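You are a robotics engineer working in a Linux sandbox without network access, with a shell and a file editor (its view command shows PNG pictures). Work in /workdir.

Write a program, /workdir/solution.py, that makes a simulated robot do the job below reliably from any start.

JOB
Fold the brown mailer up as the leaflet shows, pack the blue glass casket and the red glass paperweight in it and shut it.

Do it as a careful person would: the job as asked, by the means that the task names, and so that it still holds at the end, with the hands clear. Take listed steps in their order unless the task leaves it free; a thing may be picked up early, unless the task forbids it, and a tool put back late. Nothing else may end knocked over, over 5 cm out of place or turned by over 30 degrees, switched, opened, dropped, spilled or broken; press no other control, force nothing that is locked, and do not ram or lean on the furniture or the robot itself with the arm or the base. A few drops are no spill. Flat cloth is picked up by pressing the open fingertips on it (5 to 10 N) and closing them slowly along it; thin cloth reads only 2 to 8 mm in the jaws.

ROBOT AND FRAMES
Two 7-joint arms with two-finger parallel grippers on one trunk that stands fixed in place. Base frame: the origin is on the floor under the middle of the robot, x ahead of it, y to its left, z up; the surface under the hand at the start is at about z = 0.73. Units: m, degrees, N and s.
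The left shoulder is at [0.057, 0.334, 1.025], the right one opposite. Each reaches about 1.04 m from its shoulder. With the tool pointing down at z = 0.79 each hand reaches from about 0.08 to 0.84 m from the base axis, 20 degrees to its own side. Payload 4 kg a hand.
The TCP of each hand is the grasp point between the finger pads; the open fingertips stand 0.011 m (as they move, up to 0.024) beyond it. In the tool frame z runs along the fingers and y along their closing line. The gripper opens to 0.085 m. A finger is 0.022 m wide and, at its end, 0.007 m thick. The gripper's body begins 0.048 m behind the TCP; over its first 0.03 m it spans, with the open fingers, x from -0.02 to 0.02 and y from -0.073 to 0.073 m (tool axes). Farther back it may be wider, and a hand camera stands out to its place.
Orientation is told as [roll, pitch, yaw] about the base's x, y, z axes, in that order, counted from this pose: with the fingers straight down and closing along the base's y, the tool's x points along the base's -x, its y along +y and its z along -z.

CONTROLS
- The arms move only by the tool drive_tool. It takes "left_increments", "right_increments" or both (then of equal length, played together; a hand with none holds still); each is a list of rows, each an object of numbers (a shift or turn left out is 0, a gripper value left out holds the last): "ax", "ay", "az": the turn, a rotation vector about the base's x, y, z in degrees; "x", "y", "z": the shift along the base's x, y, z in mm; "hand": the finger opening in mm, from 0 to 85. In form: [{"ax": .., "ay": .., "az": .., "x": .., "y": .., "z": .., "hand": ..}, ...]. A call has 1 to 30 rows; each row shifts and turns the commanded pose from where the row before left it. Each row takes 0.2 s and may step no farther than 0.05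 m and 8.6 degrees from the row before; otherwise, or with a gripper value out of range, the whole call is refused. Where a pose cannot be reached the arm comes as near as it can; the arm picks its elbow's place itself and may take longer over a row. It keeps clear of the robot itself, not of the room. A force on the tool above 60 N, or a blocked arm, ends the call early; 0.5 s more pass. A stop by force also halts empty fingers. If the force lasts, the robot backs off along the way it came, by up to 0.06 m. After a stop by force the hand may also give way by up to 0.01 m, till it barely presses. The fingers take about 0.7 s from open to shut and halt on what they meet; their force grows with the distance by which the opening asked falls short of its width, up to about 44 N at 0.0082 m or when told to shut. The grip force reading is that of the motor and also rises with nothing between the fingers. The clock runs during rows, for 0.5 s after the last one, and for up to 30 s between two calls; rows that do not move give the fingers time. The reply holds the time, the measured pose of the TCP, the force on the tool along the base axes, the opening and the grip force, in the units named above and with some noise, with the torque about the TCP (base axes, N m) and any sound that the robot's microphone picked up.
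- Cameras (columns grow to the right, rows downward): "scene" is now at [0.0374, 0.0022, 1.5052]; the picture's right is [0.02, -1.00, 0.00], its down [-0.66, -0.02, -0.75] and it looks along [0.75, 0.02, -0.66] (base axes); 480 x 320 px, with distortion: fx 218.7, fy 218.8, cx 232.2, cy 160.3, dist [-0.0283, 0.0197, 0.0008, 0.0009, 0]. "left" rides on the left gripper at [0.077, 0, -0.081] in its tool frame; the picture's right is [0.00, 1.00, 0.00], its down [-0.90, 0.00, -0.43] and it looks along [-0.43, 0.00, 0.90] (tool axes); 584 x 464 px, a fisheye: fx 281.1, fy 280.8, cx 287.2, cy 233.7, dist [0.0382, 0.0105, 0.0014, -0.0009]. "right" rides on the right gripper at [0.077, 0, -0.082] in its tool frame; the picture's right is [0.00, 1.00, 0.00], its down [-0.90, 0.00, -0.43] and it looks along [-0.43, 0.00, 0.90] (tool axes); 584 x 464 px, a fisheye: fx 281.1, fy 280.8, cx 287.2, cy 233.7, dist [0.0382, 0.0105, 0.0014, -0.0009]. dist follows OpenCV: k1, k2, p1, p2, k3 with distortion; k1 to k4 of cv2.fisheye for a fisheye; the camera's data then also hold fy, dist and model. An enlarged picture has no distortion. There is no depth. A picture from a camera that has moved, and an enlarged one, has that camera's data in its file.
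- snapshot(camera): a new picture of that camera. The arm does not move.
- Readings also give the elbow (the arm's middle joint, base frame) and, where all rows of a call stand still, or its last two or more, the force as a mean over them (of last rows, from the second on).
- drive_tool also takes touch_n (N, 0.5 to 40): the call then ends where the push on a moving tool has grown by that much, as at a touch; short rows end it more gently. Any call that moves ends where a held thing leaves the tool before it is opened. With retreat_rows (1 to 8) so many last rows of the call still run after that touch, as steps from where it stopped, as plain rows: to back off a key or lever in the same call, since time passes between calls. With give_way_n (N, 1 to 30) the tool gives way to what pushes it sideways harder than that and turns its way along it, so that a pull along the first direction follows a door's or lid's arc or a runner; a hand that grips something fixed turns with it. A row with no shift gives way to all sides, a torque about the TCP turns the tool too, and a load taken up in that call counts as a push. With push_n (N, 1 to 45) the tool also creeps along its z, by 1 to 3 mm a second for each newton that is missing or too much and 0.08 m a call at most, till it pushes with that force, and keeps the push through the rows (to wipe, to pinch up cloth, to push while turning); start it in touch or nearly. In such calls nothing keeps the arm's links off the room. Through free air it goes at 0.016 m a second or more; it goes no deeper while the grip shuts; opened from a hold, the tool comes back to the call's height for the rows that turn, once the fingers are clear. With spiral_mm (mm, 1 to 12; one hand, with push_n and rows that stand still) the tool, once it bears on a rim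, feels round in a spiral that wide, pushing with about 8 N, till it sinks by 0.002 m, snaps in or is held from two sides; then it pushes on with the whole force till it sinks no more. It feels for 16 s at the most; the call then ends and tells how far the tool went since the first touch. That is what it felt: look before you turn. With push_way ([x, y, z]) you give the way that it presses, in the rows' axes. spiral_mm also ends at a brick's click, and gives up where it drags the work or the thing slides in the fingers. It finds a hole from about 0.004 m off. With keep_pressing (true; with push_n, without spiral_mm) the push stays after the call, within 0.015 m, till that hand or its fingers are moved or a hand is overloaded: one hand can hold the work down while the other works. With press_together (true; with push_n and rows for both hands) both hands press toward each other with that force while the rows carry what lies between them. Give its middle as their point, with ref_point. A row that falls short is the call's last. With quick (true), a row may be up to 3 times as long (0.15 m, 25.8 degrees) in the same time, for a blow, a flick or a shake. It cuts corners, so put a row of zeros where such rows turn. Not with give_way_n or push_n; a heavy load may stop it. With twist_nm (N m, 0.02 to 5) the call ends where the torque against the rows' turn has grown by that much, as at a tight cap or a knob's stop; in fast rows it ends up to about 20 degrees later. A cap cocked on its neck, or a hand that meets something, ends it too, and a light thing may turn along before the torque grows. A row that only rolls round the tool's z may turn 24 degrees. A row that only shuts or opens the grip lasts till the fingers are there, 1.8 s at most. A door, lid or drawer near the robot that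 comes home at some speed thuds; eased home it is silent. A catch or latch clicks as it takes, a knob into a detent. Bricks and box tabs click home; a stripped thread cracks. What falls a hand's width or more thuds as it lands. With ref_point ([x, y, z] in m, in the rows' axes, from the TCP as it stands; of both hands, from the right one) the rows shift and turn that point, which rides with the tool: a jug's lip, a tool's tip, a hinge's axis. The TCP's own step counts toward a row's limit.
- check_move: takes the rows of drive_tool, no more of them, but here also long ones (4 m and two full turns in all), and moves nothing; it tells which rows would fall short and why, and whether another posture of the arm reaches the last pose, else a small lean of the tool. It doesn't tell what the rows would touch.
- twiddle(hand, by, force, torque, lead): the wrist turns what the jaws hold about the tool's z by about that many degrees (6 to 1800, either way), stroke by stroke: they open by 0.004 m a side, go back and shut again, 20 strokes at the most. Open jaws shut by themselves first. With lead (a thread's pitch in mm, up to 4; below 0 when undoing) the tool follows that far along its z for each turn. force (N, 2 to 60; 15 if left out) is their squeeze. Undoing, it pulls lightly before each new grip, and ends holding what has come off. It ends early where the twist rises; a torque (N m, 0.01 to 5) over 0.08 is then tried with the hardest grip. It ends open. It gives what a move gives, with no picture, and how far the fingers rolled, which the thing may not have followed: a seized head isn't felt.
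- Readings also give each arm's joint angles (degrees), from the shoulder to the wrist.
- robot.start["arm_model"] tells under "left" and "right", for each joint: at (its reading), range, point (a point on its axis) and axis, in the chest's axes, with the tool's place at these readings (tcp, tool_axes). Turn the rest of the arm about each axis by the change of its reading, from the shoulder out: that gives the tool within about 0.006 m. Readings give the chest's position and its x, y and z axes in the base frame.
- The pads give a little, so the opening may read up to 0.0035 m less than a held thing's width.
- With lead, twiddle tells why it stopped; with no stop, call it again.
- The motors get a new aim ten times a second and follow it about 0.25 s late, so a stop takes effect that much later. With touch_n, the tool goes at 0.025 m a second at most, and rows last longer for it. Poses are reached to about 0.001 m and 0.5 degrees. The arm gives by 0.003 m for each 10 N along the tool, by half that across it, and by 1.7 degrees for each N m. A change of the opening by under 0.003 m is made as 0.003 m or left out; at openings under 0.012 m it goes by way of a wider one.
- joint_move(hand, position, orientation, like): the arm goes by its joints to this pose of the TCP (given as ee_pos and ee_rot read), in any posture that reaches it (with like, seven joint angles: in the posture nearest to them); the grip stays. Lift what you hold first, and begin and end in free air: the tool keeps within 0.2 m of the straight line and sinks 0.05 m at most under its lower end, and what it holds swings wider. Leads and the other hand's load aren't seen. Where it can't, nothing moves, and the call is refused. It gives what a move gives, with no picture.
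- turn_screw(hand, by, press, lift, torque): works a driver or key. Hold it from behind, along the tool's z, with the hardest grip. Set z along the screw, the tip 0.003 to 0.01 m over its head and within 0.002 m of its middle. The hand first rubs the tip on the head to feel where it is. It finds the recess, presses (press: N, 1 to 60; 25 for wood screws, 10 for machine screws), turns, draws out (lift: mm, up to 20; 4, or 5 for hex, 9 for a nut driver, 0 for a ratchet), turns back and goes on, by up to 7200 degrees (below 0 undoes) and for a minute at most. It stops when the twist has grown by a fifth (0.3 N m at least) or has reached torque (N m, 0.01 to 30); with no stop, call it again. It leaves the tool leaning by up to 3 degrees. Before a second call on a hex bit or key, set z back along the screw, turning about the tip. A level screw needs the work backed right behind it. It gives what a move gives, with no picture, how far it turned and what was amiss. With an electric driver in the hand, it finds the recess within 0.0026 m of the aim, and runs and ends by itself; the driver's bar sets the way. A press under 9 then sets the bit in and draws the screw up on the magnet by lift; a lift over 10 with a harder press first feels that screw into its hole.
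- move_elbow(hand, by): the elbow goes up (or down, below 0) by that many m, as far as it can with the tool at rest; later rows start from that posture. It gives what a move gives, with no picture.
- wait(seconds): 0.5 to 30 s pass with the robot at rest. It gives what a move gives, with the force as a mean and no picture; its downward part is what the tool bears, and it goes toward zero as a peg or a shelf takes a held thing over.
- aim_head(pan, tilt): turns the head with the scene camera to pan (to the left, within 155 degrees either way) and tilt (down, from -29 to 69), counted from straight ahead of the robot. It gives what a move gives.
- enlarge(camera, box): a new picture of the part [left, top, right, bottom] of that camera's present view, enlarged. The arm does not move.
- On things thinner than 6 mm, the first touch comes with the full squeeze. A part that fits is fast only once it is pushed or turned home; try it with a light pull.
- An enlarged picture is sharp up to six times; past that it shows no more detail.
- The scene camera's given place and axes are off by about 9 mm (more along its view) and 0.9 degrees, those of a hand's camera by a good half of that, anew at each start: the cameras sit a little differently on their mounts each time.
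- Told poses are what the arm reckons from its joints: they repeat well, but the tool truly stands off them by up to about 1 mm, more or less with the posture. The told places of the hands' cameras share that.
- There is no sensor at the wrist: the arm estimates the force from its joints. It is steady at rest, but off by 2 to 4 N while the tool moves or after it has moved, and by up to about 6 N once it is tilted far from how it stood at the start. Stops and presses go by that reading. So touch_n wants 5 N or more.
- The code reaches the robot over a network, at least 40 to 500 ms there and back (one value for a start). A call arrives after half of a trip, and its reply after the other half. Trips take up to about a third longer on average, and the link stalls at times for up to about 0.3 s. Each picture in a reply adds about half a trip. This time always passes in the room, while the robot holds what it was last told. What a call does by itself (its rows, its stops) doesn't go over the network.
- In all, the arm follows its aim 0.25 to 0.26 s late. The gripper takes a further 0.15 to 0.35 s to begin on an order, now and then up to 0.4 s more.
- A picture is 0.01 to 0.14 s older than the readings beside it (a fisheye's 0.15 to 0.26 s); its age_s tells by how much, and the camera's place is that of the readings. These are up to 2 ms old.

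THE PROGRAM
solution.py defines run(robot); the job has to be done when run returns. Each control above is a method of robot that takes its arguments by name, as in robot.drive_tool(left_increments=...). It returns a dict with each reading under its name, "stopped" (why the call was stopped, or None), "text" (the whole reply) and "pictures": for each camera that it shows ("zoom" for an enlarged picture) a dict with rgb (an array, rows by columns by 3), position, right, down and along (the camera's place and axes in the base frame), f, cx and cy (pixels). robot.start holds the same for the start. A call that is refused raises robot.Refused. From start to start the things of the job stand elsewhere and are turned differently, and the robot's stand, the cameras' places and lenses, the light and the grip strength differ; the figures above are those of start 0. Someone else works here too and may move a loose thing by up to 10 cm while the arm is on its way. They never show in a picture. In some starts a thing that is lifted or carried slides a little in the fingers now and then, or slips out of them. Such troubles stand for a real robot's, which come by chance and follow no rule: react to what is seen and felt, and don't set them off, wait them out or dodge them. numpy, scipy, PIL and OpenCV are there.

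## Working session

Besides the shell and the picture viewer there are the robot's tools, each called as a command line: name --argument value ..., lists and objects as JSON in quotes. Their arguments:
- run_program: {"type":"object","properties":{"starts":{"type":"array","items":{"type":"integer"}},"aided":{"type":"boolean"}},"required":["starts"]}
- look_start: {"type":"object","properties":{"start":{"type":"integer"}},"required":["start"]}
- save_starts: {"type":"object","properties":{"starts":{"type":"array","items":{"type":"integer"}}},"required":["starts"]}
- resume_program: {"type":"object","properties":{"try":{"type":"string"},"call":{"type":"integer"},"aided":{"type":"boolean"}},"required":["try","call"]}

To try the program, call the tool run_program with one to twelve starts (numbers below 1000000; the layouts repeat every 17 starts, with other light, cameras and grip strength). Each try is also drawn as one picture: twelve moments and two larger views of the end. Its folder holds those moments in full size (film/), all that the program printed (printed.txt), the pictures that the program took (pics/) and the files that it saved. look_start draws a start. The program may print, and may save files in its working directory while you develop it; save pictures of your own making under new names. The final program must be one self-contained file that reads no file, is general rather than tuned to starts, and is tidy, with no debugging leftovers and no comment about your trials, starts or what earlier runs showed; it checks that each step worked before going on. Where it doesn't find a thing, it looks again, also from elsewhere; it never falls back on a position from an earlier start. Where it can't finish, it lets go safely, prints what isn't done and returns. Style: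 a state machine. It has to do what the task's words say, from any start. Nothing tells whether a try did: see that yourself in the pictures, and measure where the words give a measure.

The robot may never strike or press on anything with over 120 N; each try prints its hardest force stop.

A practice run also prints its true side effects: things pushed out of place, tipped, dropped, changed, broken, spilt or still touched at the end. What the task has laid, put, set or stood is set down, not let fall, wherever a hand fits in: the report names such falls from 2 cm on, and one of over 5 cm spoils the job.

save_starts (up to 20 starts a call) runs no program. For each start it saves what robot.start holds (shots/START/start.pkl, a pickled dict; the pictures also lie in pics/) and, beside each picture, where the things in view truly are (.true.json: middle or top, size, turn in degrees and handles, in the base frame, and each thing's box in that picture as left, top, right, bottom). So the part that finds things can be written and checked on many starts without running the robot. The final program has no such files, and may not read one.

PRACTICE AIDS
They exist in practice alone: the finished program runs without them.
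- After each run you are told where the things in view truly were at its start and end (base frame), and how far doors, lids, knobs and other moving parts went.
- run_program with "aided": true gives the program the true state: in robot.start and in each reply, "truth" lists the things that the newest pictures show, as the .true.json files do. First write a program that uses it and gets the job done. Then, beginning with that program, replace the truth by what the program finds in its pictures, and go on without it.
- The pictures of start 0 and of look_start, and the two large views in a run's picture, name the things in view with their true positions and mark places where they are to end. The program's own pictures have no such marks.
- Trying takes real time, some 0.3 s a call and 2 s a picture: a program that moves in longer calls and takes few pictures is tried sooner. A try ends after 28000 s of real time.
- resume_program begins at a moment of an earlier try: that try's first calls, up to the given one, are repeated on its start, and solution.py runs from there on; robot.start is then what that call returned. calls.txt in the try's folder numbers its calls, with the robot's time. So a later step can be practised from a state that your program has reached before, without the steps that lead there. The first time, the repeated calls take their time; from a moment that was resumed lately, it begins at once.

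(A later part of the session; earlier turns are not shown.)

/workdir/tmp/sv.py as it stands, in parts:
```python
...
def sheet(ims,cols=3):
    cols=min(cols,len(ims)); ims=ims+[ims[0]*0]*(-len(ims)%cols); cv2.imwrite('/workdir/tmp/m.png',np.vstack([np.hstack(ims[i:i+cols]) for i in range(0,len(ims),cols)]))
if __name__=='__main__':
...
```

```bash
cd /workdir; cat src/c_rig.py; cat src/e_poses.py
```

```text
# ---------------------------------------------------------------- arms and hands

SHOULDER = {LEFT: np.array([57, 334, 1025.0]), RIGHT: np.array([57, -334, 1025.0])}
HOME = {LEFT: (400, 540, 1000), RIGHT: (380, -400, 1000)}
HOME_JOINTS = {LEFT: [-30, 20, 0, 90, 0, 70, 0], RIGHT: [10, 20, 0, 90, 0, 70, 0]}
TOOL_AT_REST = np.diag([-1.0, 1, -1])
TIP_TO_WRIST, WRIST_REACH = 333, 690


def tip_length(opening):
    """How far the fingertips stand beyond the TCP; they swing on links as the gripper closes."""
    return 11 + np.sqrt(57.1 ** 2 - (opening / 2 - 5.5) ** 2) - np.sqrt(57.1 ** 2 - 37 ** 2)


def tool_axes(fingers, camera):
    """Tool axes with the fingers pointing one way and the camera's side facing as near as may be another."""
    z = unit(fingers)
    x = unit(np.asarray(camera) - z * (z @ camera))
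    return np.c_[x, np.cross(z, x), z]


def leaning(azimuth, lean, camera):
    """Tool axes of a hand that points down with its wrist leaning toward an azimuth."""
    return tool_axes(about_z(azimuth) @ about_v(lean) @ DOWN, camera)


def mirrored(side, axes):
    """The right hand's axes as they are, or mirrored for the left hand."""
    return np.diag([side, 1, 1]) @ axes @ np.diag([1, side, 1])


def corner_drop(axes):
    """How far the lowest corner of the closed fingertips lies below their middle."""
    return 11 * abs(axes[2, 0]) + 7 * abs(axes[2, 1])


def reaching(side, point, beyond=TIP_TO_WRIST, least=0):
    """The most upright direction of the fingers from which the arm reaches a point in the base frame."""
    inward = unit((SHOULDER[side] - point) * [1, 1, 0])
    for lean in range(least, 60, 2):
        c, s = cos_sin(lean)
        fingers = DOWN * c - inward * s
        if np.linalg.norm(point - fingers * beyond - SHOULDER[side]) < WRIST_REACH:
            break
    return fingers


class Pose(namedtuple("Pose", "tip axes opening", defaults=[0])):
    """The point between the fingertips, the tool's axes and the opening, in the mailer's frame."""

    def moved(self, *shift):
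        return self._replace(tip=np.add(self.tip, shift))

    def backed(self, length):
        return self._replace(tip=self.tip - self.axes[:, 2] * length)

    def swung(self, angle):
        return self._replace(axes=about_z(angle) @ self.axes)

    def dipped(self, angle):
        """Turned about the closing line, with the wrist going toward the camera's side."""
        return self._replace(axes=self.axes @ about_v(-angle))

    def opened(self, opening):
        return self._replace(opening=opening)


class Arm:
    """Kinematics of one arm in the base frame."""

    def __init__(self, start, side):
        model, chest = start["arm_model"][HAND[side]], np.array(start["chest axes"])
        self.at, self.limits = np.array(model["at"]), np.array(model["range"]).T + [[2], [-2]]
        self.points = (model["point"] @ chest + start["chest position"]) * 1000
        self.pivots = unit(model["axis"] @ chest)
        self.tcp = (model["tcp"] @ chest + start["chest position"]) * 1000
        self.axes = Rotation.from_matrix((model["tool_axes"] @ chest).T).as_matrix()

    def forward(self, joints):
        turn, shift, points, pivots = np.eye(3), np.zeros(3), [], []
        for point, pivot, angle in zip(self.points, self.pivots, joints - self.at):
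            points.append(turn @ point + shift)
            pivots.append(turn @ pivot)
            step = turned(pivot * angle)
            turn, shift = turn @ step, shift + turn @ (point - step @ point)
        return turn @ self.tcp + shift, turn @ self.axes, np.array(points), np.array(pivots)

    def solve(self, joints, tcp, axes):
        """Joint angles for a pose, found from the given ones; the last joint may wind without end."""
        joints, (low, high) = np.array(joints, float), self.limits.copy()
        low[6], high[6] = -720, 720
        for _ in range(60):
            now, now_axes, points, pivots = self.forward(joints)
            error = np.r_[(tcp - now) / 300, Rotation.from_matrix(axes @ now_axes.T).as_rotvec()]
            if np.linalg.norm(error) < 2e-3:
                break
            jacobian = np.r_[np.cross(pivots, now - points).T / 300, pivots.T]
            inverse = jacobian.T @ np.linalg.inv(jacobian @ jacobian.T + 1e-3 * np.eye(6))
            ease = -np.sign(joints) * np.maximum(0, abs(joints) - high + 12) * [0, .5, 0, 0, .5, .5, 0]
            ease[2] = -.02 * joints[2]
            step = np.degrees(inverse @ error) + (np.eye(7) - inverse @ jacobian) @ ease
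            joints = np.clip(joints + step * min(1, 15 / (abs(step).max() + 1e-9)), low, high)
        return joints


class Rig:
    """Both hands, moved through poses that are given in the mailer's frame."""

    def __init__(self, robot):
        self.robot, self.reading = robot, robot.start
        self.arms = {side: Arm(robot.start, side) for side in HAND}
        self.frame = Frame(0, 0, 0)
        self.aim = {side: self.tcp(side) for side in HAND}
        self.asked = {side: self.width(side) for side in HAND}
        self.braced = {}
        self.clicks = 0

    def call(self, control, **arguments):
        try:
            reply = getattr(self.robot, control)(**arguments)
        except self.robot.Refused as refusal:
            raise Setback(str(refusal)) from refusal
        if "left_ee_pos" in reply:
            self.reading = reply
        self.clicks += sum(line.count("click") for line in reply["text"].splitlines() if "heard" in line)
        return reply

    def read(self, side, name):
        return np.array(self.reading[f"{HAND[side]}_{name}"])

    def width(self, side):
        return float(self.read(side, "gripper_width")) * 1000

    def force(self, side):
        return self.read(side, "ft_force") @ self.frame.axes

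    def tcp(self, side):
        turn = Rotation.from_euler("xyz", self.read(side, "ee_rot"), degrees=True)
        return self.read(side, "ee_pos") * 1000, turn.as_matrix() @ TOOL_AT_REST

    def pose_of(self, tcp, axes, opening):
        return Pose(self.frame.from_world(tcp + axes[:, 2] * tip_length(opening)), self.frame.axes.T @ axes, opening)

    def tcp_of(self, pose):
        axes = self.frame.axes @ pose.axes
        return self.frame.to_world(pose.tip) - axes[:, 2] * tip_length(pose.opening), axes

    def pose(self, side):
        return self.pose_of(*self.tcp(side), max(self.asked[side], 0))

    def sync(self, *sides):
        """Count further moves from where the hands really are."""
        self.aim.update({side: self.tcp(side) for side in sides})

    def wait(self, seconds):
        self.call("wait", seconds=seconds)

    def rows(self, paths, step, turn):
        """Rows for drive_tool along the paths, and for each row the index of the pose that it heads for."""
        rows, heading = {side: [] for side in paths}, []
        for i, poses in enumerate(zip(*paths.values())):
            legs = {}
            for side, pose in zip(paths, poses):
                (tcp, axes), (new_tcp, new_axes) = self.aim[side], self.tcp_of(pose)
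                legs[side] = np.r_[new_tcp - tcp, Rotation.from_matrix(new_axes @ axes.T).as_rotvec(degrees=True)]
                self.aim[side] = new_tcp, new_axes
            count = max(int(max(np.linalg.norm(leg[:3]) / step, np.linalg.norm(leg[3:]) / turn)) + 1
                        for leg in legs.values())
            heading += [i] * count
            for side, pose in zip(paths, poses):
                row = dict(zip(("x", "y", "z", "ax", "ay", "az"), (legs[side] / count).tolist()))
                if abs(pose.opening - self.asked[side]) > .5:
                    row["hand"] = self.asked[side] = float(np.clip(pose.opening, 0, 85))
                rows[side] += [row] * count
        return rows, heading

    def play(self, rows, slack, options):
        """Send rows, going on past those that fall short by slack in all. Gives why and in which row it ended."""
        done = missed = 0
        while done < len(next(iter(rows.values()))):
            batch = {f"{HAND[side]}_increments": rows[side][done:done + 30] for side in rows}
            reply = self.call("drive_tool", **batch, **options)
            if reply["stopped"]:
                row = re.search(r"row (\d+)", reply["stopped"])
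                return reply["stopped"], done + (int(row[1]) - 1 if row else 0)
            short = re.search(r"row (\d+):[^;]*; short by ([\d.]+) m and ([\d.]+) degrees", reply["text"])
            missed += max(float(short[2]) * 1000, float(short[3])) if short else 0
            if missed > slack or "out of reach" in reply["text"] and not short:
                return "a pose is out of reach", done
            done += int(short[1]) if short else 30
        return None, done

    def move_both(self, paths, step=20, turn=7, slack=10, carrying=False, **options):
        """Drive hands along paths of equal length. Tells whether a touch that was asked for ended the move."""
        for _ in range(8):
            rows, heading = self.rows(paths, step, turn)
            reason, row = self.play(rows, slack, options)
            if reason is None:
                return False
            self.sync(*paths)
            self.asked.update(dict.fromkeys(paths, -1))
            if "changed by" in reason and "touch_n" in options:
                return True
            if carrying or "left the tool" not in reason:
                break
            paths = {side: path[heading[row]:] for side, path in paths.items()}
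        raise Setback(reason)

    def move(self, side, path, step=20, **options):
        return self.move_both({side: list(path)}, step, **options)

    def route(self, side, goal):
        """The straight way to a pose.

        The hand rolls on the half that is farther from the mailer, the way round that keeps its last joint in range.
        """
        (tcp, axes), (new_tcp, new_axes) = self.aim[side], self.tcp_of(goal)
        swing = unit(np.cross(axes[:, 2], new_axes[:, 2])) * np.degrees(
            np.arccos(np.clip(axes[:, 2] @ new_axes[:, 2], -1, 1)))
        rest = (turned(swing) @ axes).T @ new_axes
        roll = np.degrees(np.arctan2(rest[1, 0], rest[0, 0]))

        steps = np.arange(1, 9) / 8
        nearing = np.linalg.norm(new_tcp - self.frame.origin) < np.linalg.norm(tcp - self.frame.origin)
        rolled = np.clip(2 * steps - (not nearing), 0, 1)

        def way(roll):
            return [(tcp + (new_tcp - tcp) * t, turned(swing * t) @ axes @ about_z(roll * share))
                    for t, share in zip(steps, rolled)]

        def winding(roll):
            joints = self.read(side, "joint angles")
            for target in way(roll):
                joints = self.arms[side].solve(joints, *target)
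            return abs(joints[6])

        if winding(roll) > 150:
            roll = min(roll, roll - 360 * np.sign(roll), key=winding)
        return [self.pose_of(*target, goal.opening) for target in way(roll)]

    def fly_both(self, goals, **options):
        """Go through free air, and end with the elbows up, where they are clear of each other and the room."""
        for _ in range(2):
            self.sync(*goals)
            self.move_both({side: self.route(side, goal) for side, goal in goals.items()}, 45, 8.4, 80, **options)
            for side in goals:
                if abs(self.read(side, "joint angles")[2]) > 25:
                    self.call("move_elbow", hand=HAND[side], by=.4)
            off = max(max(np.linalg.norm(self.tcp(side)[0] - self.aim[side][0]),
                          abs(self.tcp(side)[1] - self.aim[side][1]).max() * 100) for side in goals)
            if off < 8:
                return
        require(off < 40, "a pose is out of reach")

    def fly(self, side, goal, **options):
        self.fly_both({side: goal}, **options)

    def home(self, side):
        """Go by the joints to a place beside the work, in a posture that leaves the view free."""
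        if np.linalg.norm(self.tcp(side)[0] - HOME[side]) > 10:
            reply = self.call("joint_move", hand=HAND[side], position=[x / 1000 for x in HOME[side]],
                              orientation=[0, 0, 180], like=HOME_JOINTS[side])
            require(not reply["stopped"], reply["stopped"])
        self.sync(side)

    def rise(self, side, height=260):
        """Go straight up, clear of the mailer."""
        self.sync(side)
        pose = self.pose(side)
        if pose.tip[2] < height - 20:
            self.move(side, [pose.moved(0, 0, height - pose.tip[2])], 45)

    def press(self, side, force, rows, shift=(0, 0)):
        """Push down with a force and keep pushing, shifting sideways in the first three rows. Tells if that held."""
        self.braced[side] = self.braced.get(side, 0) + np.r_[shift, 0]
        x, y, _ = (self.frame.axes @ np.r_[shift, 0] / 3).tolist()
        increments = {f"{HAND[side]}_increments": [{"x": x, "y": y}] * 3 + [{"x": 0}] * (rows - 3)}
        reply = self.call("drive_tool", **increments, push_n=force, push_way=[0, 0, -1], keep_pressing=True)
        self.sync(side)
        if reply["stopped"]:
            del self.braced[side]
        return not reply["stopped"]

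    def bear_down(self, side, force, brace):
        """Press, then shift the hand's aim until the sideways force on it is brace, if given. Tells if that held."""
        return ((side in self.braced or self.press(side, force, 8))
                and (brace is None or self.press(side, force, 6, (self.force(side)[:2] - brace) / 1.3)))

    def stop_pressing(self, side):
        """Lift a pressing hand, taking back its sideways shift as the push fades so that it drags nothing."""
        self.sync(side)
        eased = self.pose(side).moved(*(UP * 18 - self.braced.pop(side, 0)))
        self.move(side, [eased, eased.moved(0, 0, 16)], 11)
        self.sync(side)

# ---------------------------------------------------------------- hand poses at the mailer

ERECTED = {"front": 89, "back": 89, **{name + x: angle for x in "LR" for name, angle in (
    ("front ear", 90), ("back ear", 90), ("outer", 90), ("top", 92), ("inner", 88))}}


def against(name, point, angles, axes):
    """Closed fingertips against the outer face of a panel, at a point of the flat blank."""
    spot, panel = on_panel(name, [*point, 0], angles)
    tip = spot + axes[:, :2] @ ([10, 5] * np.tanh(-5 * panel[:, 2] @ axes[:, :2]))
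    return Pose(np.r_[tip[:2], max(tip[2], corner_drop(axes) + 1)], axes)


class Flap:
    """Poses in which the narrow side of the closed fingers lifts a flap that lies on the table."""

    def __init__(self, hinge, away, length, camera):
        self.hinge, self.away = np.r_[hinge, 0.0], np.r_[away, 0.0]
        self.length, self.camera = length, camera

    def nose(self, out, height, lean=0):
        """The fingers' leading corner this far out from the hinge and this high, leaning over the flap."""
        c, s = cos_sin(lean)
        return Pose(self.hinge + self.away * (out + 11 * c) + UP * (height + 11 * s),
                    tool_axes(self.away * s + DOWN * c, self.away * self.camera))

    def at(self, angle, bite, lap=0, lean=0):
        """The flap held at an angle; the fingers press in by bite and reach below its edge by lap."""
        c, s = cos_sin(angle)
        if angle <= 90:
            return self.nose(self.length * c + 1.5 * s - bite * c ** .5, self.length * s - .5 - lap, lean)
        return self.nose((self.length - lap) * c + 1.5 * s, (self.length - lap) * s + 1.5 - 1.5 * c, lean)


def corner_cage(place, corner, side, heading, gap):
    """Closed fingertips on the table in a notch between an ear and a side wall of the blank lying at a place."""
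    frame = Frame(*place)
    half = (11, 7) if heading % 180 == 0 else (7, 11)
    point = frame.to_world([corner[0] * (137 + gap + half[0]), corner[1] * (58 + gap + half[1]), 0])
    axes = tool_axes(reaching(side, point), about_z(place[2] + heading)[:, 0])
    return point + UP * (corner_drop(axes) - 2), axes


def wing_pinch(back, wing, out, opening):
    """The left wing between the fingers, whose tips are this far out from its crease."""
    tip, panel = on_panel("wingL", [-77 - out, 188, 1.5], {"back": back, "wingL": wing})
    return Pose(tip, tool_axes(panel[:, 0], panel[:, 1]), opening)


def behind_back_wall(angle):
    def blend(values):
        return np.interp(angle, [45, 70, 95, 120, 150], values)

    axes = leaning(blend([168, 162, 160, 163, 170]), blend([64, 61, 58, 52, 48]), UP)
    return against("back", (-62, blend([122, 118, 114, 112, 110])), {"back": angle}, axes)


def ear(side, end):
    return f"{WALL[end]} ear{SUFFIX[side]}"


def behind_ear(side, end, angle):
    def blend(back, front):
        return np.interp(angle, [0, 45, 90, 150], back if end == BACK else front)

    name = ear(side, end)
    axes = leaning(blend([160, 172, 188, 198], [186, 182, 178, 174]), blend([57, 57, 60, 62], [57] * 4), [0, 1, 0])
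    point = side * (85 + blend([36, 36, 36, 38], [38, 36, 33, 36])), end * 83
    return against(name, point, {WALL[end]: 86, name: angle}, mirrored(-side, axes))


def behind_wall(end, angle):
    """The right hand behind the front wall, or behind the root of the wing that the back wall carries."""
    if end == BACK:
        return against("wingR", (97, 160), {"back": angle}, mirrored(LEFT, leaning(165, 55, [0, 1, 0])))
    return against("front", (68, -98.5), {"front": angle}, mirrored(LEFT, leaning(190, 57, [0, 1, 0])))


def side_folds(side, outer, top, inner):
    return {"outer" + SUFFIX[side]: outer, "top" + SUFFIX[side]: top, "inner" + SUFFIX[side]: inner}


def under_side(side, outer, bend, lap, lean):
    """The fingers lifting a side flap by its edge; bend is shared by the two creases of the wall's top."""
    name, angles = "inner" + SUFFIX[side], side_folds(side, outer, bend / 2, bend / 2)
    axes = mirrored(side, about_u(8 * outer / 90) @ leaning(0, lean, [1, 0, 0]))
    if outer + bend + lean > 95:
        return against(name, (side * (229 - lap), 0), angles, axes)
    return Pose(on_panel(name, [side * 229, 0, 0], angles)[0] + axes[:, 2] * lap + axes[:, 0] * 9, axes)


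def on_ridge(side, outer, top, lean, depth):
    """The fingertips on the crease between a side wall's top and its inner wall."""
    axes = mirrored(side, about_u(8) @ leaning(0, lean, [1, 0, 0]))
    ridge, _ = on_panel("inner" + SUFFIX[side], [side * 163, 0, 0], side_folds(side, outer, top, 27))
    return Pose(ridge + axes[:, 2] * depth + axes[:, 0] * 2, axes)


def astride_side(side, outer, top, inner, out, lean, opening=None):
    """One finger on the inner wall, this far from its crease; the other on the outer wall unless opened wider."""
    spot, _ = on_panel("inner" + SUFFIX[side], [side * (163 + out), 0, 0], side_folds(side, outer, top, inner))
    axes = about_v(side * lean) @ about_u(22) @ tool_axes(DOWN, [0, 1, 0])
    across = axes[:, 1] * np.sign(axes[0, 1]) * side
    if opening is None:
        opening = (89.8 - side * spot[0]) / abs(across[0])
    return Pose(spot + across * opening / 2 + [0, 2, 4], axes, opening)


def wall_pinch(side, opening):
    return Pose(np.array([side * 85.0, -24, 48]), about_u(20) @ tool_axes(DOWN, [0, -1, 0]), opening)


def tipped_at(u):
    """How a hand that reaches into the box this far along it is tipped, so as to clear the nearer side wall."""
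    return about_v(np.clip(-.38 * u, -15, 15))


def tuck_pinch(angle, opening):
    """The tuck's right corner between the fingers."""
    tip, panel = on_panel("tuck", [42, 262.4, 1.5], {**ERECTED, "tuck": angle})
    c, s = cos_sin(55)
    return Pose(tip, tool_axes(panel @ [-s, -c, 0], panel @ [c, -s, 0]), opening)


def under_tuck(lid, tuck):
    """The right hand's closed fingers, from the side, against the tuck's inner face."""
    tip, _ = on_panel("tuck", [48, 272, 14], {**ERECTED, "lid": lid, "tuck": tuck})
    return Pose(tip, leaning(-8, 84, [0, 1, 0]))


def behind_wing(side, angle):
    name = "wing" + SUFFIX[side]
    axes = mirrored(-side, leaning(np.interp(angle, [0, 45, 90, 150], [160, 172, 188, 200]), 72, [0, 1, 0]))
    return against(name, (side * 117, 176.6), {**ERECTED, name: angle}, axes)


def astride_lid(lid, tuck, opening=None):
    """One finger on the tuck, the other on the lid unless opened wider."""
    angles, lean = {**ERECTED, "lid": lid + 1, "tuck": tuck}, np.interp(lid, [20, 55], [0, 20])
    out = np.interp(tuck, [70, 100], [45, 42]) - np.interp(lid, [0, 45, 60, 73], [0, 2, 7, 14])
    spot, _ = on_panel("tuck", [0, 234.4 + out, 0], angles)
    across = np.r_[0, cos_sin(lean)]
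    if opening is None:
        point, panel = on_panel("lid", [0, 180, 0], angles)
        opening = (point - spot) @ panel[:, 2] / (across @ panel[:, 2])
    return Pose(spot + across * opening / 2, about_u(lean) @ tool_axes(DOWN, [-1, 0, 0]), opening)


def on_lid(lid, lean=0, opening=76):
    """One finger on the lid, the other clear in front of the box."""
    spot, _ = on_panel("lid", [0, 189.4, 0], {**ERECTED, "lid": lid + 1})
    return Pose(spot - np.r_[0, cos_sin(lean)] * opening / 2, about_u(lean) @ tool_axes(DOWN, [-1, 0, 0]), opening)
```

```bash
cd /workdir; for s in 114 115 116 120; do echo == $s; cat runs/068_start$s/printed.txt; ls runs/068_start$s; ls runs/068_start$s/film; wc -l runs/068_start$s/calls.txt; done; head -5 runs/068_start114/calls.txt
```

```text
== 114
lay the blank square: the blank does not yet lie square
square the walls: it found no way there; nothing moved
square the walls: a wall leans outward
roll the right side in: stopped in row 7 (left hand): the force on the tool passed its limit at 60 N (the readings are from after the stop); the commanded pose is now the measured one
roll the right side in: the side wall sprang open
roll the right side in: the side wall sprang open
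roll the right side in: the side wall sprang open
roll the right side in: the side wall sprang open
Not done: roll the right side in, lift the left side, crease the left side, roll the left side in, draw the box near, pack the casket, pack the paperweight, fold the tuck, fold the right wing, fold the left wing, stand the lid up, shut the lid
calls.txt
film
film.png
pics
printed.txt
solution.py
00_0s.png
01_44s.png
02_89s.png
03_177s.png
04_284s.png
05_431s.png
06_596s.png
07_739s.png
08_876s.png
09_1041s.png
10_1154s.png
11_1258s.png
625 runs/068_start114/calls.txt
== 115
roll the right side in: the side wall sprang open
roll the right side in: the side wall sprang open
roll the right side in: the side wall sprang open
roll the right side in: the side wall sprang open
Not done: roll the right side in, lift the left side, crease the left side, roll the left side in, draw the box near, pack the casket, pack the paperweight, fold the tuck, fold the right wing, fold the left wing, stand the lid up, shut the lid
calls.txt
film
film.png
pics
printed.txt
solution.py
00_0s.png
01_32s.png
02_75s.png
03_116s.png
04_165s.png
05_237s.png
06_377s.png
07_526s.png
08_652s.png
09_767s.png
10_945s.png
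11_1083s.png
575 runs/068_start115/calls.txt
== 116
lift the left side: stopped in row 4 (left hand): the force on the tool passed its limit at 60 N (the readings are from after the stop); the commanded pose is now the measured one
lift the left side: the side wall stayed down
The mailer is folded, packed and shut.
calls.txt
film
film.png
pics
printed.txt
solution.py
00_0s.png
01_48s.png
02_124s.png
03_183s.png
04_288s.png
05_449s.png
06_692s.png
07_854s.png
08_1025s.png
09_1170s.png
10_1436s.png
11_1503s.png
676 runs/068_start116/calls.txt
== 120
shut the lid: the lid did not stay shut
The mailer is folded, packed and shut.
calls.txt
film
film.png
pics
printed.txt
solution.py
00_0s.png
01_45s.png
02_113s.png
03_175s.png
04_282s.png
05_540s.png
06_673s.png
07_879s.png
08_1055s.png
09_1194s.png
10_1446s.png
11_1524s.png
685 runs/068_start120/calls.txt
1 6.6 s joint_move
2 13.8 s joint_move
3 15.2 s aim_head
4 15.4 s snapshot
5 19.6 s drive_tool
```

View /workdir/runs/068_start114/film.png

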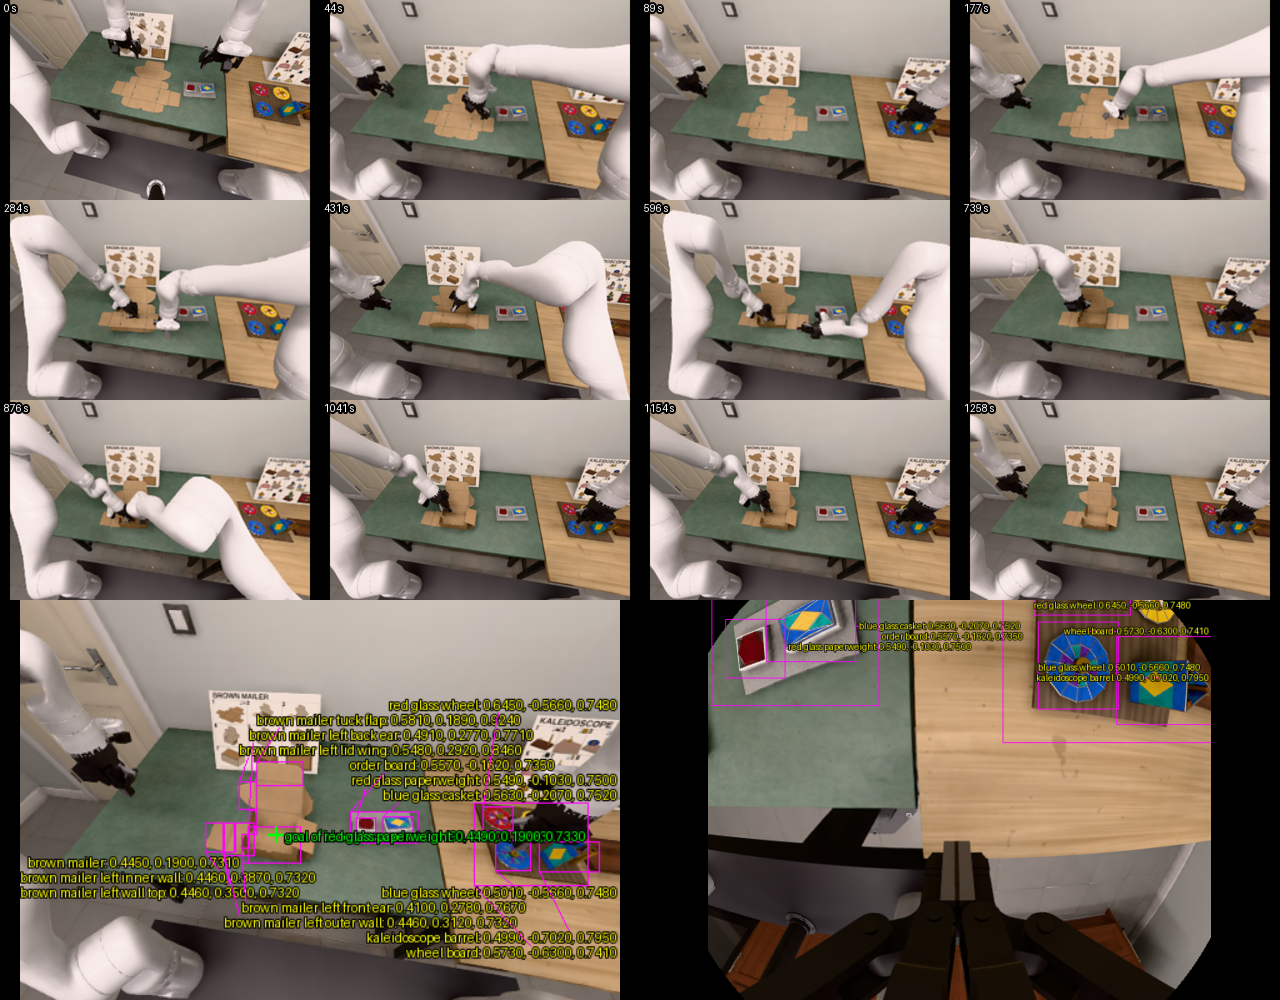

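View /workdir/runs/068_start115/film.png

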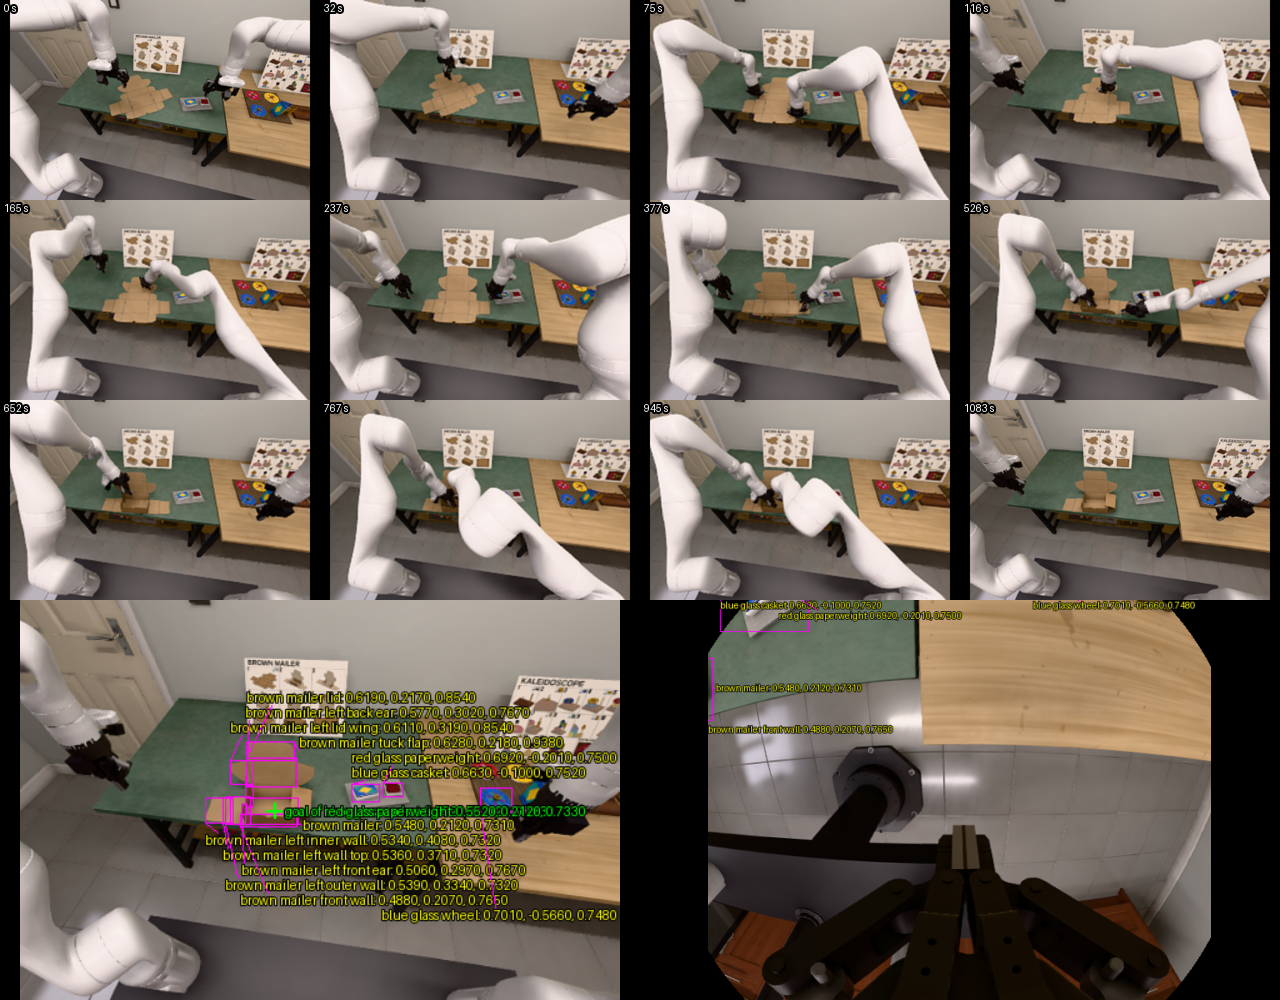

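```bash
cd /workdir; cat src/d_eyes.py | sed -n 1,190p; cat tmp/re110.py tmp/re110b.py; ls runs/068_start115/pics | grep png | tr '\n' ' '
```

```text
# ---------------------------------------------------------------- looking

# berth: where along the box the thing is to lie; limit: how far to the right it may reach there
Thing = namedtuple("Thing", "name width length height berth limit")
CASKET = Thing("blue glass casket", 54, 86, 24, -38, 6)
PAPERWEIGHT = Thing("red glass paperweight", 53, 60, 21, 35, 78)
BOARD_HEIGHT = 10.0


def coloured(view, thing):
    """Where a picture shows the thing's glass."""
    if thing is CASKET:
        return view.lit & (view.blue - view.red > .35) & (view.blue > .05)
    return view.lit & (view.red > .85) & (view.blue > 0)


def spot_thing(view, thing):
    """Roughly where the thing's colour lies on the green table, or None."""
    plan = TableMap(view, 4, BOARD_HEIGHT + thing.height)
    mask = np.uint8(plan.of(coloured(view, thing) & view.top) > .3)
    count, labels, stats, _ = cv2.connectedComponentsWithStats(cv2.dilate(mask, np.ones((7, 7))))
    if count < 2:
        return None
    cells = (labels == 1 + stats[1:, cv2.CC_STAT_AREA].argmax()) & (mask > 0)
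    return np.array([plan.x[cells].mean(), plan.y[cells].mean()]) if cells.sum() > 12 else None


def fit_thing(view, thing, near):
    """Find the thing's white rim and its glass in the level plane through a point, around that point.

    Gives the match's score, the middle of the thing's top and the heading across its width.
    """
    plan, size = TableMap(view, 1, near[2] - TABLE_Z, near[:2] - 120, (241, 241)), 56
    white = plan.of(view.light.min(2))
    glass = cv2.morphologyEx(plan.of(coloured(view, thing)), cv2.MORPH_CLOSE,
                             cv2.getStructuringElement(cv2.MORPH_ELLIPSE, (35, 35)))
    x, y = np.mgrid[-size:size + 1, -size:size + 1]
    results = []
    for yaw in range(0, 180, 2):
        c, s = cos_sin(yaw)
        across, along = abs(x * c + y * s), abs(y * c - x * s)
        depth = np.minimum(thing.width / 2 - across, thing.length / 2 - along)
        inset = depth if thing is CASKET else np.minimum(depth, thing.width / 2 - across / 2 - along * .866)
        rim, inside, outside, core, ring = (np.float32(band / band.sum()) for band in (
            np.clip(1.9 - abs(depth - 2.6), 0, 1), abs(depth - 7) < 1.5, abs(depth + 1.5) < 1.5,
            inset > 5.5, abs(inset) < 3))
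        contrast = cv2.matchTemplate(white, rim - (inside + outside) / 2, cv2.TM_CCORR)
        shape = cv2.matchTemplate(glass, core - ring, cv2.TM_CCORR)
        _, score, _, (column, row) = cv2.minMaxLoc(contrast * np.maximum(shape, 0) ** 2)
        results.append((score, plan.x[row + size, column + size], plan.y[row + size, column + size], yaw))
    score, x, y, yaw = max(results)
    return score, np.array([x, y, near[2]]), yaw


def meeting(eyes, points):
    """Where two sight lines come nearest to each other, and how far apart they pass there."""
    ways = np.subtract(points, eyes)
    lengths = np.linalg.lstsq(np.c_[ways[0], -ways[1]], eyes[1] - eyes[0], rcond=None)[0]
    ends = eyes + ways * lengths[:, None]
    return ends.mean(0), np.linalg.norm(ends[0] - ends[1])


class Eyes:
    """The three cameras, and what they have shown of the mailer's place and folds."""

    def __init__(self, rig):
        self.rig = rig
        self.mounts = {camera: np.zeros(6) for camera in ("scene", *HAND.values())}
        self.casts, self.angles = {}, {}
        self.wide, self.calibrated_at = None, np.zeros(3)

    def snapshot(self, camera):
        return View(camera, self.rig.call("snapshot", camera=camera)["pictures"][camera], self.mounts, self.casts)

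    def overview(self):
        self.wide = self.snapshot("scene")
        return self.wide

    def close_up(self, points=None):
        """An enlarged scene picture of some points, or of the mailer."""
        pixels = self.wide.project(rim_at(self.rig.frame, self.angles) if points is None else points)
        rows, columns = self.wide.card.shape
        half = np.array([1.5, 1]) * min(rows / 2 - 1, (np.ptp(pixels, axis=0) / [3, 2]).max() + 14)
        middle = np.clip((pixels.min(0) + pixels.max(0)) / 2, half, [columns, rows] - half)
        reply = self.rig.call("enlarge", camera="scene", box=[int(x) for x in np.r_[middle - half, middle + half]])
        return View("scene", reply["pictures"]["zoom"], self.mounts, self.casts)

    def hand_view(self, side):
        self.rig.wait(.5)
        return self.snapshot(HAND[side])

    def view_from_above(self, side, point, spin=0, height=250, least=8):
        """Bring a hand's camera over a point in the base frame, turned by spin from facing away from the robot."""
        fingers = reaching(side, point, height + TIP_TO_WRIST, least)
        axes = tool_axes(fingers, about_z(spin) @ unit((point - SHOULDER[side]) * [1, 1, 0]))
        tcp = point - fingers * height - axes[:, 0] * 60
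        self.rig.fly(side, self.rig.pose_of(tcp, axes, self.rig.asked[side]))
        return self.hand_view(side)

    def look_round(self):
        """Pictures of the table from the head, turned several ways, and then from either hand."""
        for pan, tilt in ((8, 52), (30, 52), (-15, 52), (8, 44)):
            self.rig.call("aim_head", pan=pan, tilt=tilt)
            self.casts = {}
            yield self.overview()
        for side in HAND:
            view = self.view_from_above(side, np.array([520, -side * 150, TABLE_Z]), height=330)
            self.rig.home(side)
            yield view

    def find_mailer(self):
        frame = next(filter(None, map(find_blank, self.look_round())), None)
        require(frame, "the flat mailer is not in view")
        self.rig.frame, self.angles = frame, {}

    def calibrate(self):
        """Use the flat blank's outline, seen from several sides, to correct the cameras' mounts."""
        rig, views, self.calibrated_at = self.rig, [], np.zeros(3)
        middle = rig.frame.to_world([0, 50, 0])
        for side in HAND:
            for x, y, spin, height in ((-20, -120, -75, 240), (50, 0, 0, 170), (-20, 120, 75, 240))[::side]:
                views.append(self.view_from_above(side, middle + [x, y, 0], spin, height))
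            rig.home(side)
        views.append(self.overview())
        rig.frame = fit_mailer(views, find_blank(views[0]) or rig.frame, {}, calibrate=True).frame
        views.append(self.close_up())
        rig.frame = fit_mailer(views, rig.frame, {}, calibrate=True).frame
        matches = [view.edges(rig.frame, {}, 2) for view in views]
        if any(len(points) < 40 or wrong > .2 * len(points) for points, _, _, wrong in matches):
            self.mounts.update({camera: np.zeros(6) for camera in self.mounts})
            raise Setback("the pictures of the mailer do not agree")
        self.calibrated_at = rig.frame.place

    def search(self, views):
        """Find the mailer again by its silhouette when it is no longer where it was."""
        def score(place):
            return sum(view.overlap(Frame(*place), self.angles) for view in views)

        def climb(place):
            for step in (24, 12, 6, 3):
                for _ in range(8):
                    nearby = [place] + [place + way * [step, step, step / 3] for way in np.r_[np.eye(3), -np.eye(3)]]
                    place = max(nearby, key=score)
                    if place is nearby[0]:
                        break
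            return place

        grid = self.rig.frame.place + np.mgrid[-120:121:40, -120:121:40, 0:1].reshape(3, -1).T
        return Frame(*max((climb(max(grid + [0, 0, turn], key=score)) for turn in (0, -28, 28)), key=score))

    def settle(self, views, free=()):
        """Update the mailer's place, the named folds and the lean of a free-standing back wall from pictures."""
        if self.angles.get("back", 0) > 30 and self.angles.get("outerR", 0) < 88 and "back" not in free:
            free = (*free, "back")
        fit = fit_mailer(views, self.rig.frame, self.angles, free)
        if fit.points < 40 or fit.share < .8:
            views = views + [self.overview()]
            again = fit_mailer(views, self.search(views), self.angles, free)
            fit = max(fit, again, key=lambda fit: fit.share * min(fit.points, 40))
        require(fit.points >= 20 and fit.share > .5, "the mailer is not where it is looked for")
        self.rig.frame, self.angles = fit.frame, fit.angles

    def views(self, *sides):
        return [self.hand_view(side) for side in sides] + [self.close_up()]

    def track(self, *sides):
        self.settle(self.views(*sides))

    def measure(self, views, spans):
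        """Find folds anew, each within a span of angles, and give all folds."""
        def best(name, low, high):
            def score(angle):
                frame, angles = self.rig.frame, {**self.angles, name: angle}
                match = sum(view.overlap(frame, angles) + 1200 * view.contrast(frame, angles, name) for view in views)
                return match - 2 * abs(angle - expected.get(name, 0))

            return max(range(low, high + 1, 4), key=score)

        expected = dict(self.angles)
        for _ in range(3):
            before = self.rig.frame.place
            for name in list(spans) * min(2, len(spans)):
                self.angles[name] = best(name, *spans[name])
            self.settle(views, tuple(spans))
            if np.linalg.norm(self.rig.frame.place - before) < 10:
                break
        return self.angles

    def find_thing(self, thing):
import json,sys,glob
exec(open('/workdir/tmp/sv.py').read().split("if __name__")[0])
D='/workdir/runs/062_start110/pics/'
mounts={c:np.zeros(6) for c in ('scene','left','right')}; casts={}
def V(n):
    f=glob.glob(D+'%03d_*.png'%n)[0]; p=json.load(open(f[:-4]+'.json')); p['rgb']=cv2.imread(f)[...,::-1].copy()
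    c=f[:-4].split('_')[-1]; v=View('scene' if c=='zoom' else c,p,mounts,casts); v.raw=p; return v
def cal(ns,z):
    vs=[V(n) for n in ns]; fr=fit_mailer(vs,find_blank(vs[0]),{},calibrate=True).frame
    vs.append(V(z)); fr=fit_mailer(vs,fr,{},calibrate=True).frame; print(fr.place,mounts); return fr
V(6); cal([10,15,19,24,28,33,36],37); cal([59,64,69,74,78,83,85],86)
pickle.dump((mounts,casts),open('/workdir/tmp/m110.pkl','wb'))
src=open('/workdir/tmp/re110.py').read().split("V(6);")[0]; exec(src)
exec(open('/workdir/src/e_poses.py').read())
m,c=pickle.load(open('/workdir/tmp/m110.pkl','rb')); mounts.update(m); casts.update(c)
class R: pass
rig=R(); E=Eyes(rig); E.mounts=mounts; E.casts=casts
A={**ERECTED,'tuck':55,'wingR':87,'wingL':87}
fr=Frame(486,165,-81); ims=[]
for ns in ([677,679],[684,685],[691,692]):
    vs=[V(n) for n in ns]
    f=fit_mailer(vs,fr,A); print(ns,f.frame.place,f.points,f.share)
    if ns[0]==684:
        v3=vs+[V(686)]; rig.frame=fr; E.angles=A; s=E.search(v3); g=fit_mailer(v3,s,A); print('search',s.place,g.frame.place,g.points,g.share)
        f=max(f,g,key=lambda fit: fit.share*min(fit.points,40))
    fr=f.frame; ims+=[draw(v,fr,A) for v in vs]
sheet([ims[0],ims[2],ims[4],ims[1],ims[3],ims[5]])
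000_left.png 000_right.png 000_scene.png 006_scene.png 010_left.png 015_left.png 020_left.png 025_right.png 029_right.png 034_right.png 037_scene.png 038_zoom.png 042_left.png 044_right.png 045_zoom.png 055_zoom.png 059_left.png 064_left.png 069_left.png 074_right.png 078_right.png 083_right.png 085_scene.png 086_zoom.png 087_zoom.png 091_right.png 092_zoom.png 099_left.png 100_zoom.png 118_left.png 120_zoom.png 126_right.png 127_zoom.png 135_left.png 136_zoom.png 154_left.png 156_zoom.png 160_left.png 161_zoom.png 170_right.png 171_zoom.png 186_left.png 190_left.png 192_zoom.png 196_right.png 197_zoom.png 204_left.png 205_zoom.png 213_left.png 214_zoom.png 219_left.png 220_zoom.png 231_left.png 233_zoom.png 237_left.png 238_zoom.png 252_left.png 254_zoom.png 257_right.png 258_zoom.png 264_left.png 265_zoom.png 273_left.png 274_zoom.png 288_left.png 290_zoom.png 293_left.png 294_zoom.png 302_right.png 303_zoom.png 312_right.png 313_zoom.png 327_left.png 329_zoom.png 332_left.png 333_zoom.png 340_right.png 341_zoom.png 352_right.png 353_zoom.png 368_left.png 370_zoom.png 374_left.png 375_zoom.png 381_right.png 382_zoom.png 392_right.png 393_zoom.png 398_right.png 399_zoom.png 405_right.png 406_zoom.png 411_right.png 412_zoom.png 455_left.png 457_zoom.png 463_left.png 464_zoom.png 470_right.png 471_zoom.png 513_left.png 515_zoom.png 521_left.png 522_zoom.png 528_right.png 529_zoom.png 570_left.png 572_zoom.png 578_left.png 579_zoom.png 585_right.png 586_zoom.png 627_left.png 629_zoom.png 
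```

```bash
cd /workdir; cat tmp/sv.py; cat > tmp/pp.py <<'E'
import sys,glob,cv2,numpy as np
run=sys.argv[1]; ims=[]
for n in sys.argv[2:]:
    f=glob.glob(f'/workdir/runs/{run}/pics/%03d_*.png'%int(n))[0]
    im=cv2.imread(f); h,w=im.shape[:2]; s=min(520/w,420/h)
    im=cv2.resize(im,None,fx=s,fy=s,interpolation=cv2.INTER_AREA)
    c=np.zeros((420,520,3),np.uint8); c[:im.shape[0],:im.shape[1]]=im
    cv2.putText(c,f.split('/')[-1],(4,16),0,.6,(0,255,255),2); ims.append(c)
while len(ims)%3: ims.append(np.zeros_like(ims[0]))
cv2.imwrite('/workdir/tmp/m.png',np.vstack([np.hstack(ims[i:i+3]) for i in range(0,len(ims),3)]))
E
python3 tmp/pp.py 068_start115 368 411 412 455 457 470 513 570 627; sed -n 355,420p runs/068_start115/calls.txt | tr '\n' ';'
```

```text
# show views: run n [n...]  -> tmp/m.png with model overlay
import pickle,sys,glob
for f in('a_base','b_view','c_rig','d_eyes'): exec(open('/workdir/src/%s.py'%f).read())
np.set_printoptions(precision=1,suppress=True,linewidth=200)
def load(run,n):
    d=sorted(glob.glob('/workdir/runs/%s*'%run),key=len)[0]; S=pickle.load(open('%s/v%03d.pkl'%(d,n),'rb'))
    S['V']=[]
    for c,p in S['views']:
        p={**p,'rgb':cv2.imdecode(p['rgb'],1)}; v=View(c,p,S['mounts'],S.setdefault('casts',dict(left=(-.2,-.23),right=(-.16,-.27),scene=(-.17,-.23)) if "start5" in d else dict(left=(-.12,-.24),right=(-.12,-.23),scene=(-.16,-.22)))); v.raw=p; S['V'].append(v)
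    return S
def draw(v,frame=None,angles=None,W=584,H=464):
    im=np.ascontiguousarray(v.raw['rgb'][...,::-1])
    if frame is not None:
        for p in v.project(rim_at(frame,angles)): 
            if 0<=p[0]<im.shape[1] and 0<=p[1]<im.shape[0]: im[int(p[1]+.5)%im.shape[0],int(p[0]+.5)%im.shape[1]]=(255,255,0)
    k=min(W/im.shape[1],H/im.shape[0]); im=cv2.resize(im,None,fx=k,fy=k,interpolation=cv2.INTER_AREA if k<1 else cv2.INTER_LINEAR); o=np.zeros((H,W,3),np.uint8); o[:im.shape[0],:im.shape[1]]=im[:H,:W]; return o
def sheet(ims,cols=3):
    cols=min(cols,len(ims)); ims=ims+[ims[0]*0]*(-len(ims)%cols); cv2.imwrite('/workdir/tmp/m.png',np.vstack([np.hstack(ims[i:i+cols]) for i in range(0,len(ims),cols)]))
if __name__=='__main__':
    ims=[]
    for a in sys.argv[2:]:
        n,_,k=a.rstrip('o').partition('.'); S=load(sys.argv[1],int(n))
        for v in (S['V'] if not k else [S['V'][int(k)]]): ims.append(draw(v,Frame(*S['place']) if a.endswith('o') else None,S['angles']))
    sheet(ims,2 if len(ims)==4 else 3)
355 711.6 s drive_tool;356 712.7 s wait;357 712.8 s snapshot;358 712.9 s enlarge;359 715.3 s drive_tool;360 719.1 s drive_tool;361 721.2 s move_elbow;362 722.2 s wait;363 722.3 s snapshot;364 722.4 s enlarge;365 726.5 s drive_tool;366 729.5 s drive_tool;367 731.2 s drive_tool;368 733.0 s drive_tool;369 734.6 s drive_tool;370 736.1 s drive_tool;371 738.1 s drive_tool;372 739.5 s drive_tool;373 741.0 s drive_tool;374 743.0 s drive_tool;375 744.0 s drive_tool;376 745.9 s drive_tool;377 747.7 s drive_tool;378 749.6 s drive_tool;379 751.1 s drive_tool;380 753.5 s drive_tool;381 754.5 s drive_tool;382 756.4 s drive_tool;383 758.2 s drive_tool;384 760.1 s drive_tool;385 761.6 s drive_tool;386 763.6 s drive_tool;387 764.6 s drive_tool;388 766.7 s drive_tool;389 768.3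 s drive_tool;390 769.3 s drive_tool;391 772.0 s drive_tool;392 773.2 s drive_tool;393 774.1 s drive_tool;394 777.1 s drive_tool;395 778.7 s drive_tool;396 780.0 s drive_tool;397 784.3 s joint_move;398 785.6 s drive_tool;399 787.0 s drive_tool;400 789.1 s drive_tool;401 790.6 s move_elbow;402 792.3 s drive_tool;403 796.2 s drive_tool;404 797.3 s wait;405 797.4 s snapshot;406 800.4 s drive_tool;407 800.4 s enlarge;408 802.1 s drive_tool;409 803.6 s joint_move;410 808.2 s drive_tool;411 809.3 s wait;412 809.4 s snapshot;413 809.5 s enlarge;414 811.2 s drive_tool;415 813.3 s drive_tool;416 815.1 s drive_tool;417 819.6 s drive_tool;418 820.7 s wait;419 820.8 s snapshot;420 820.9 s enlarge;
```

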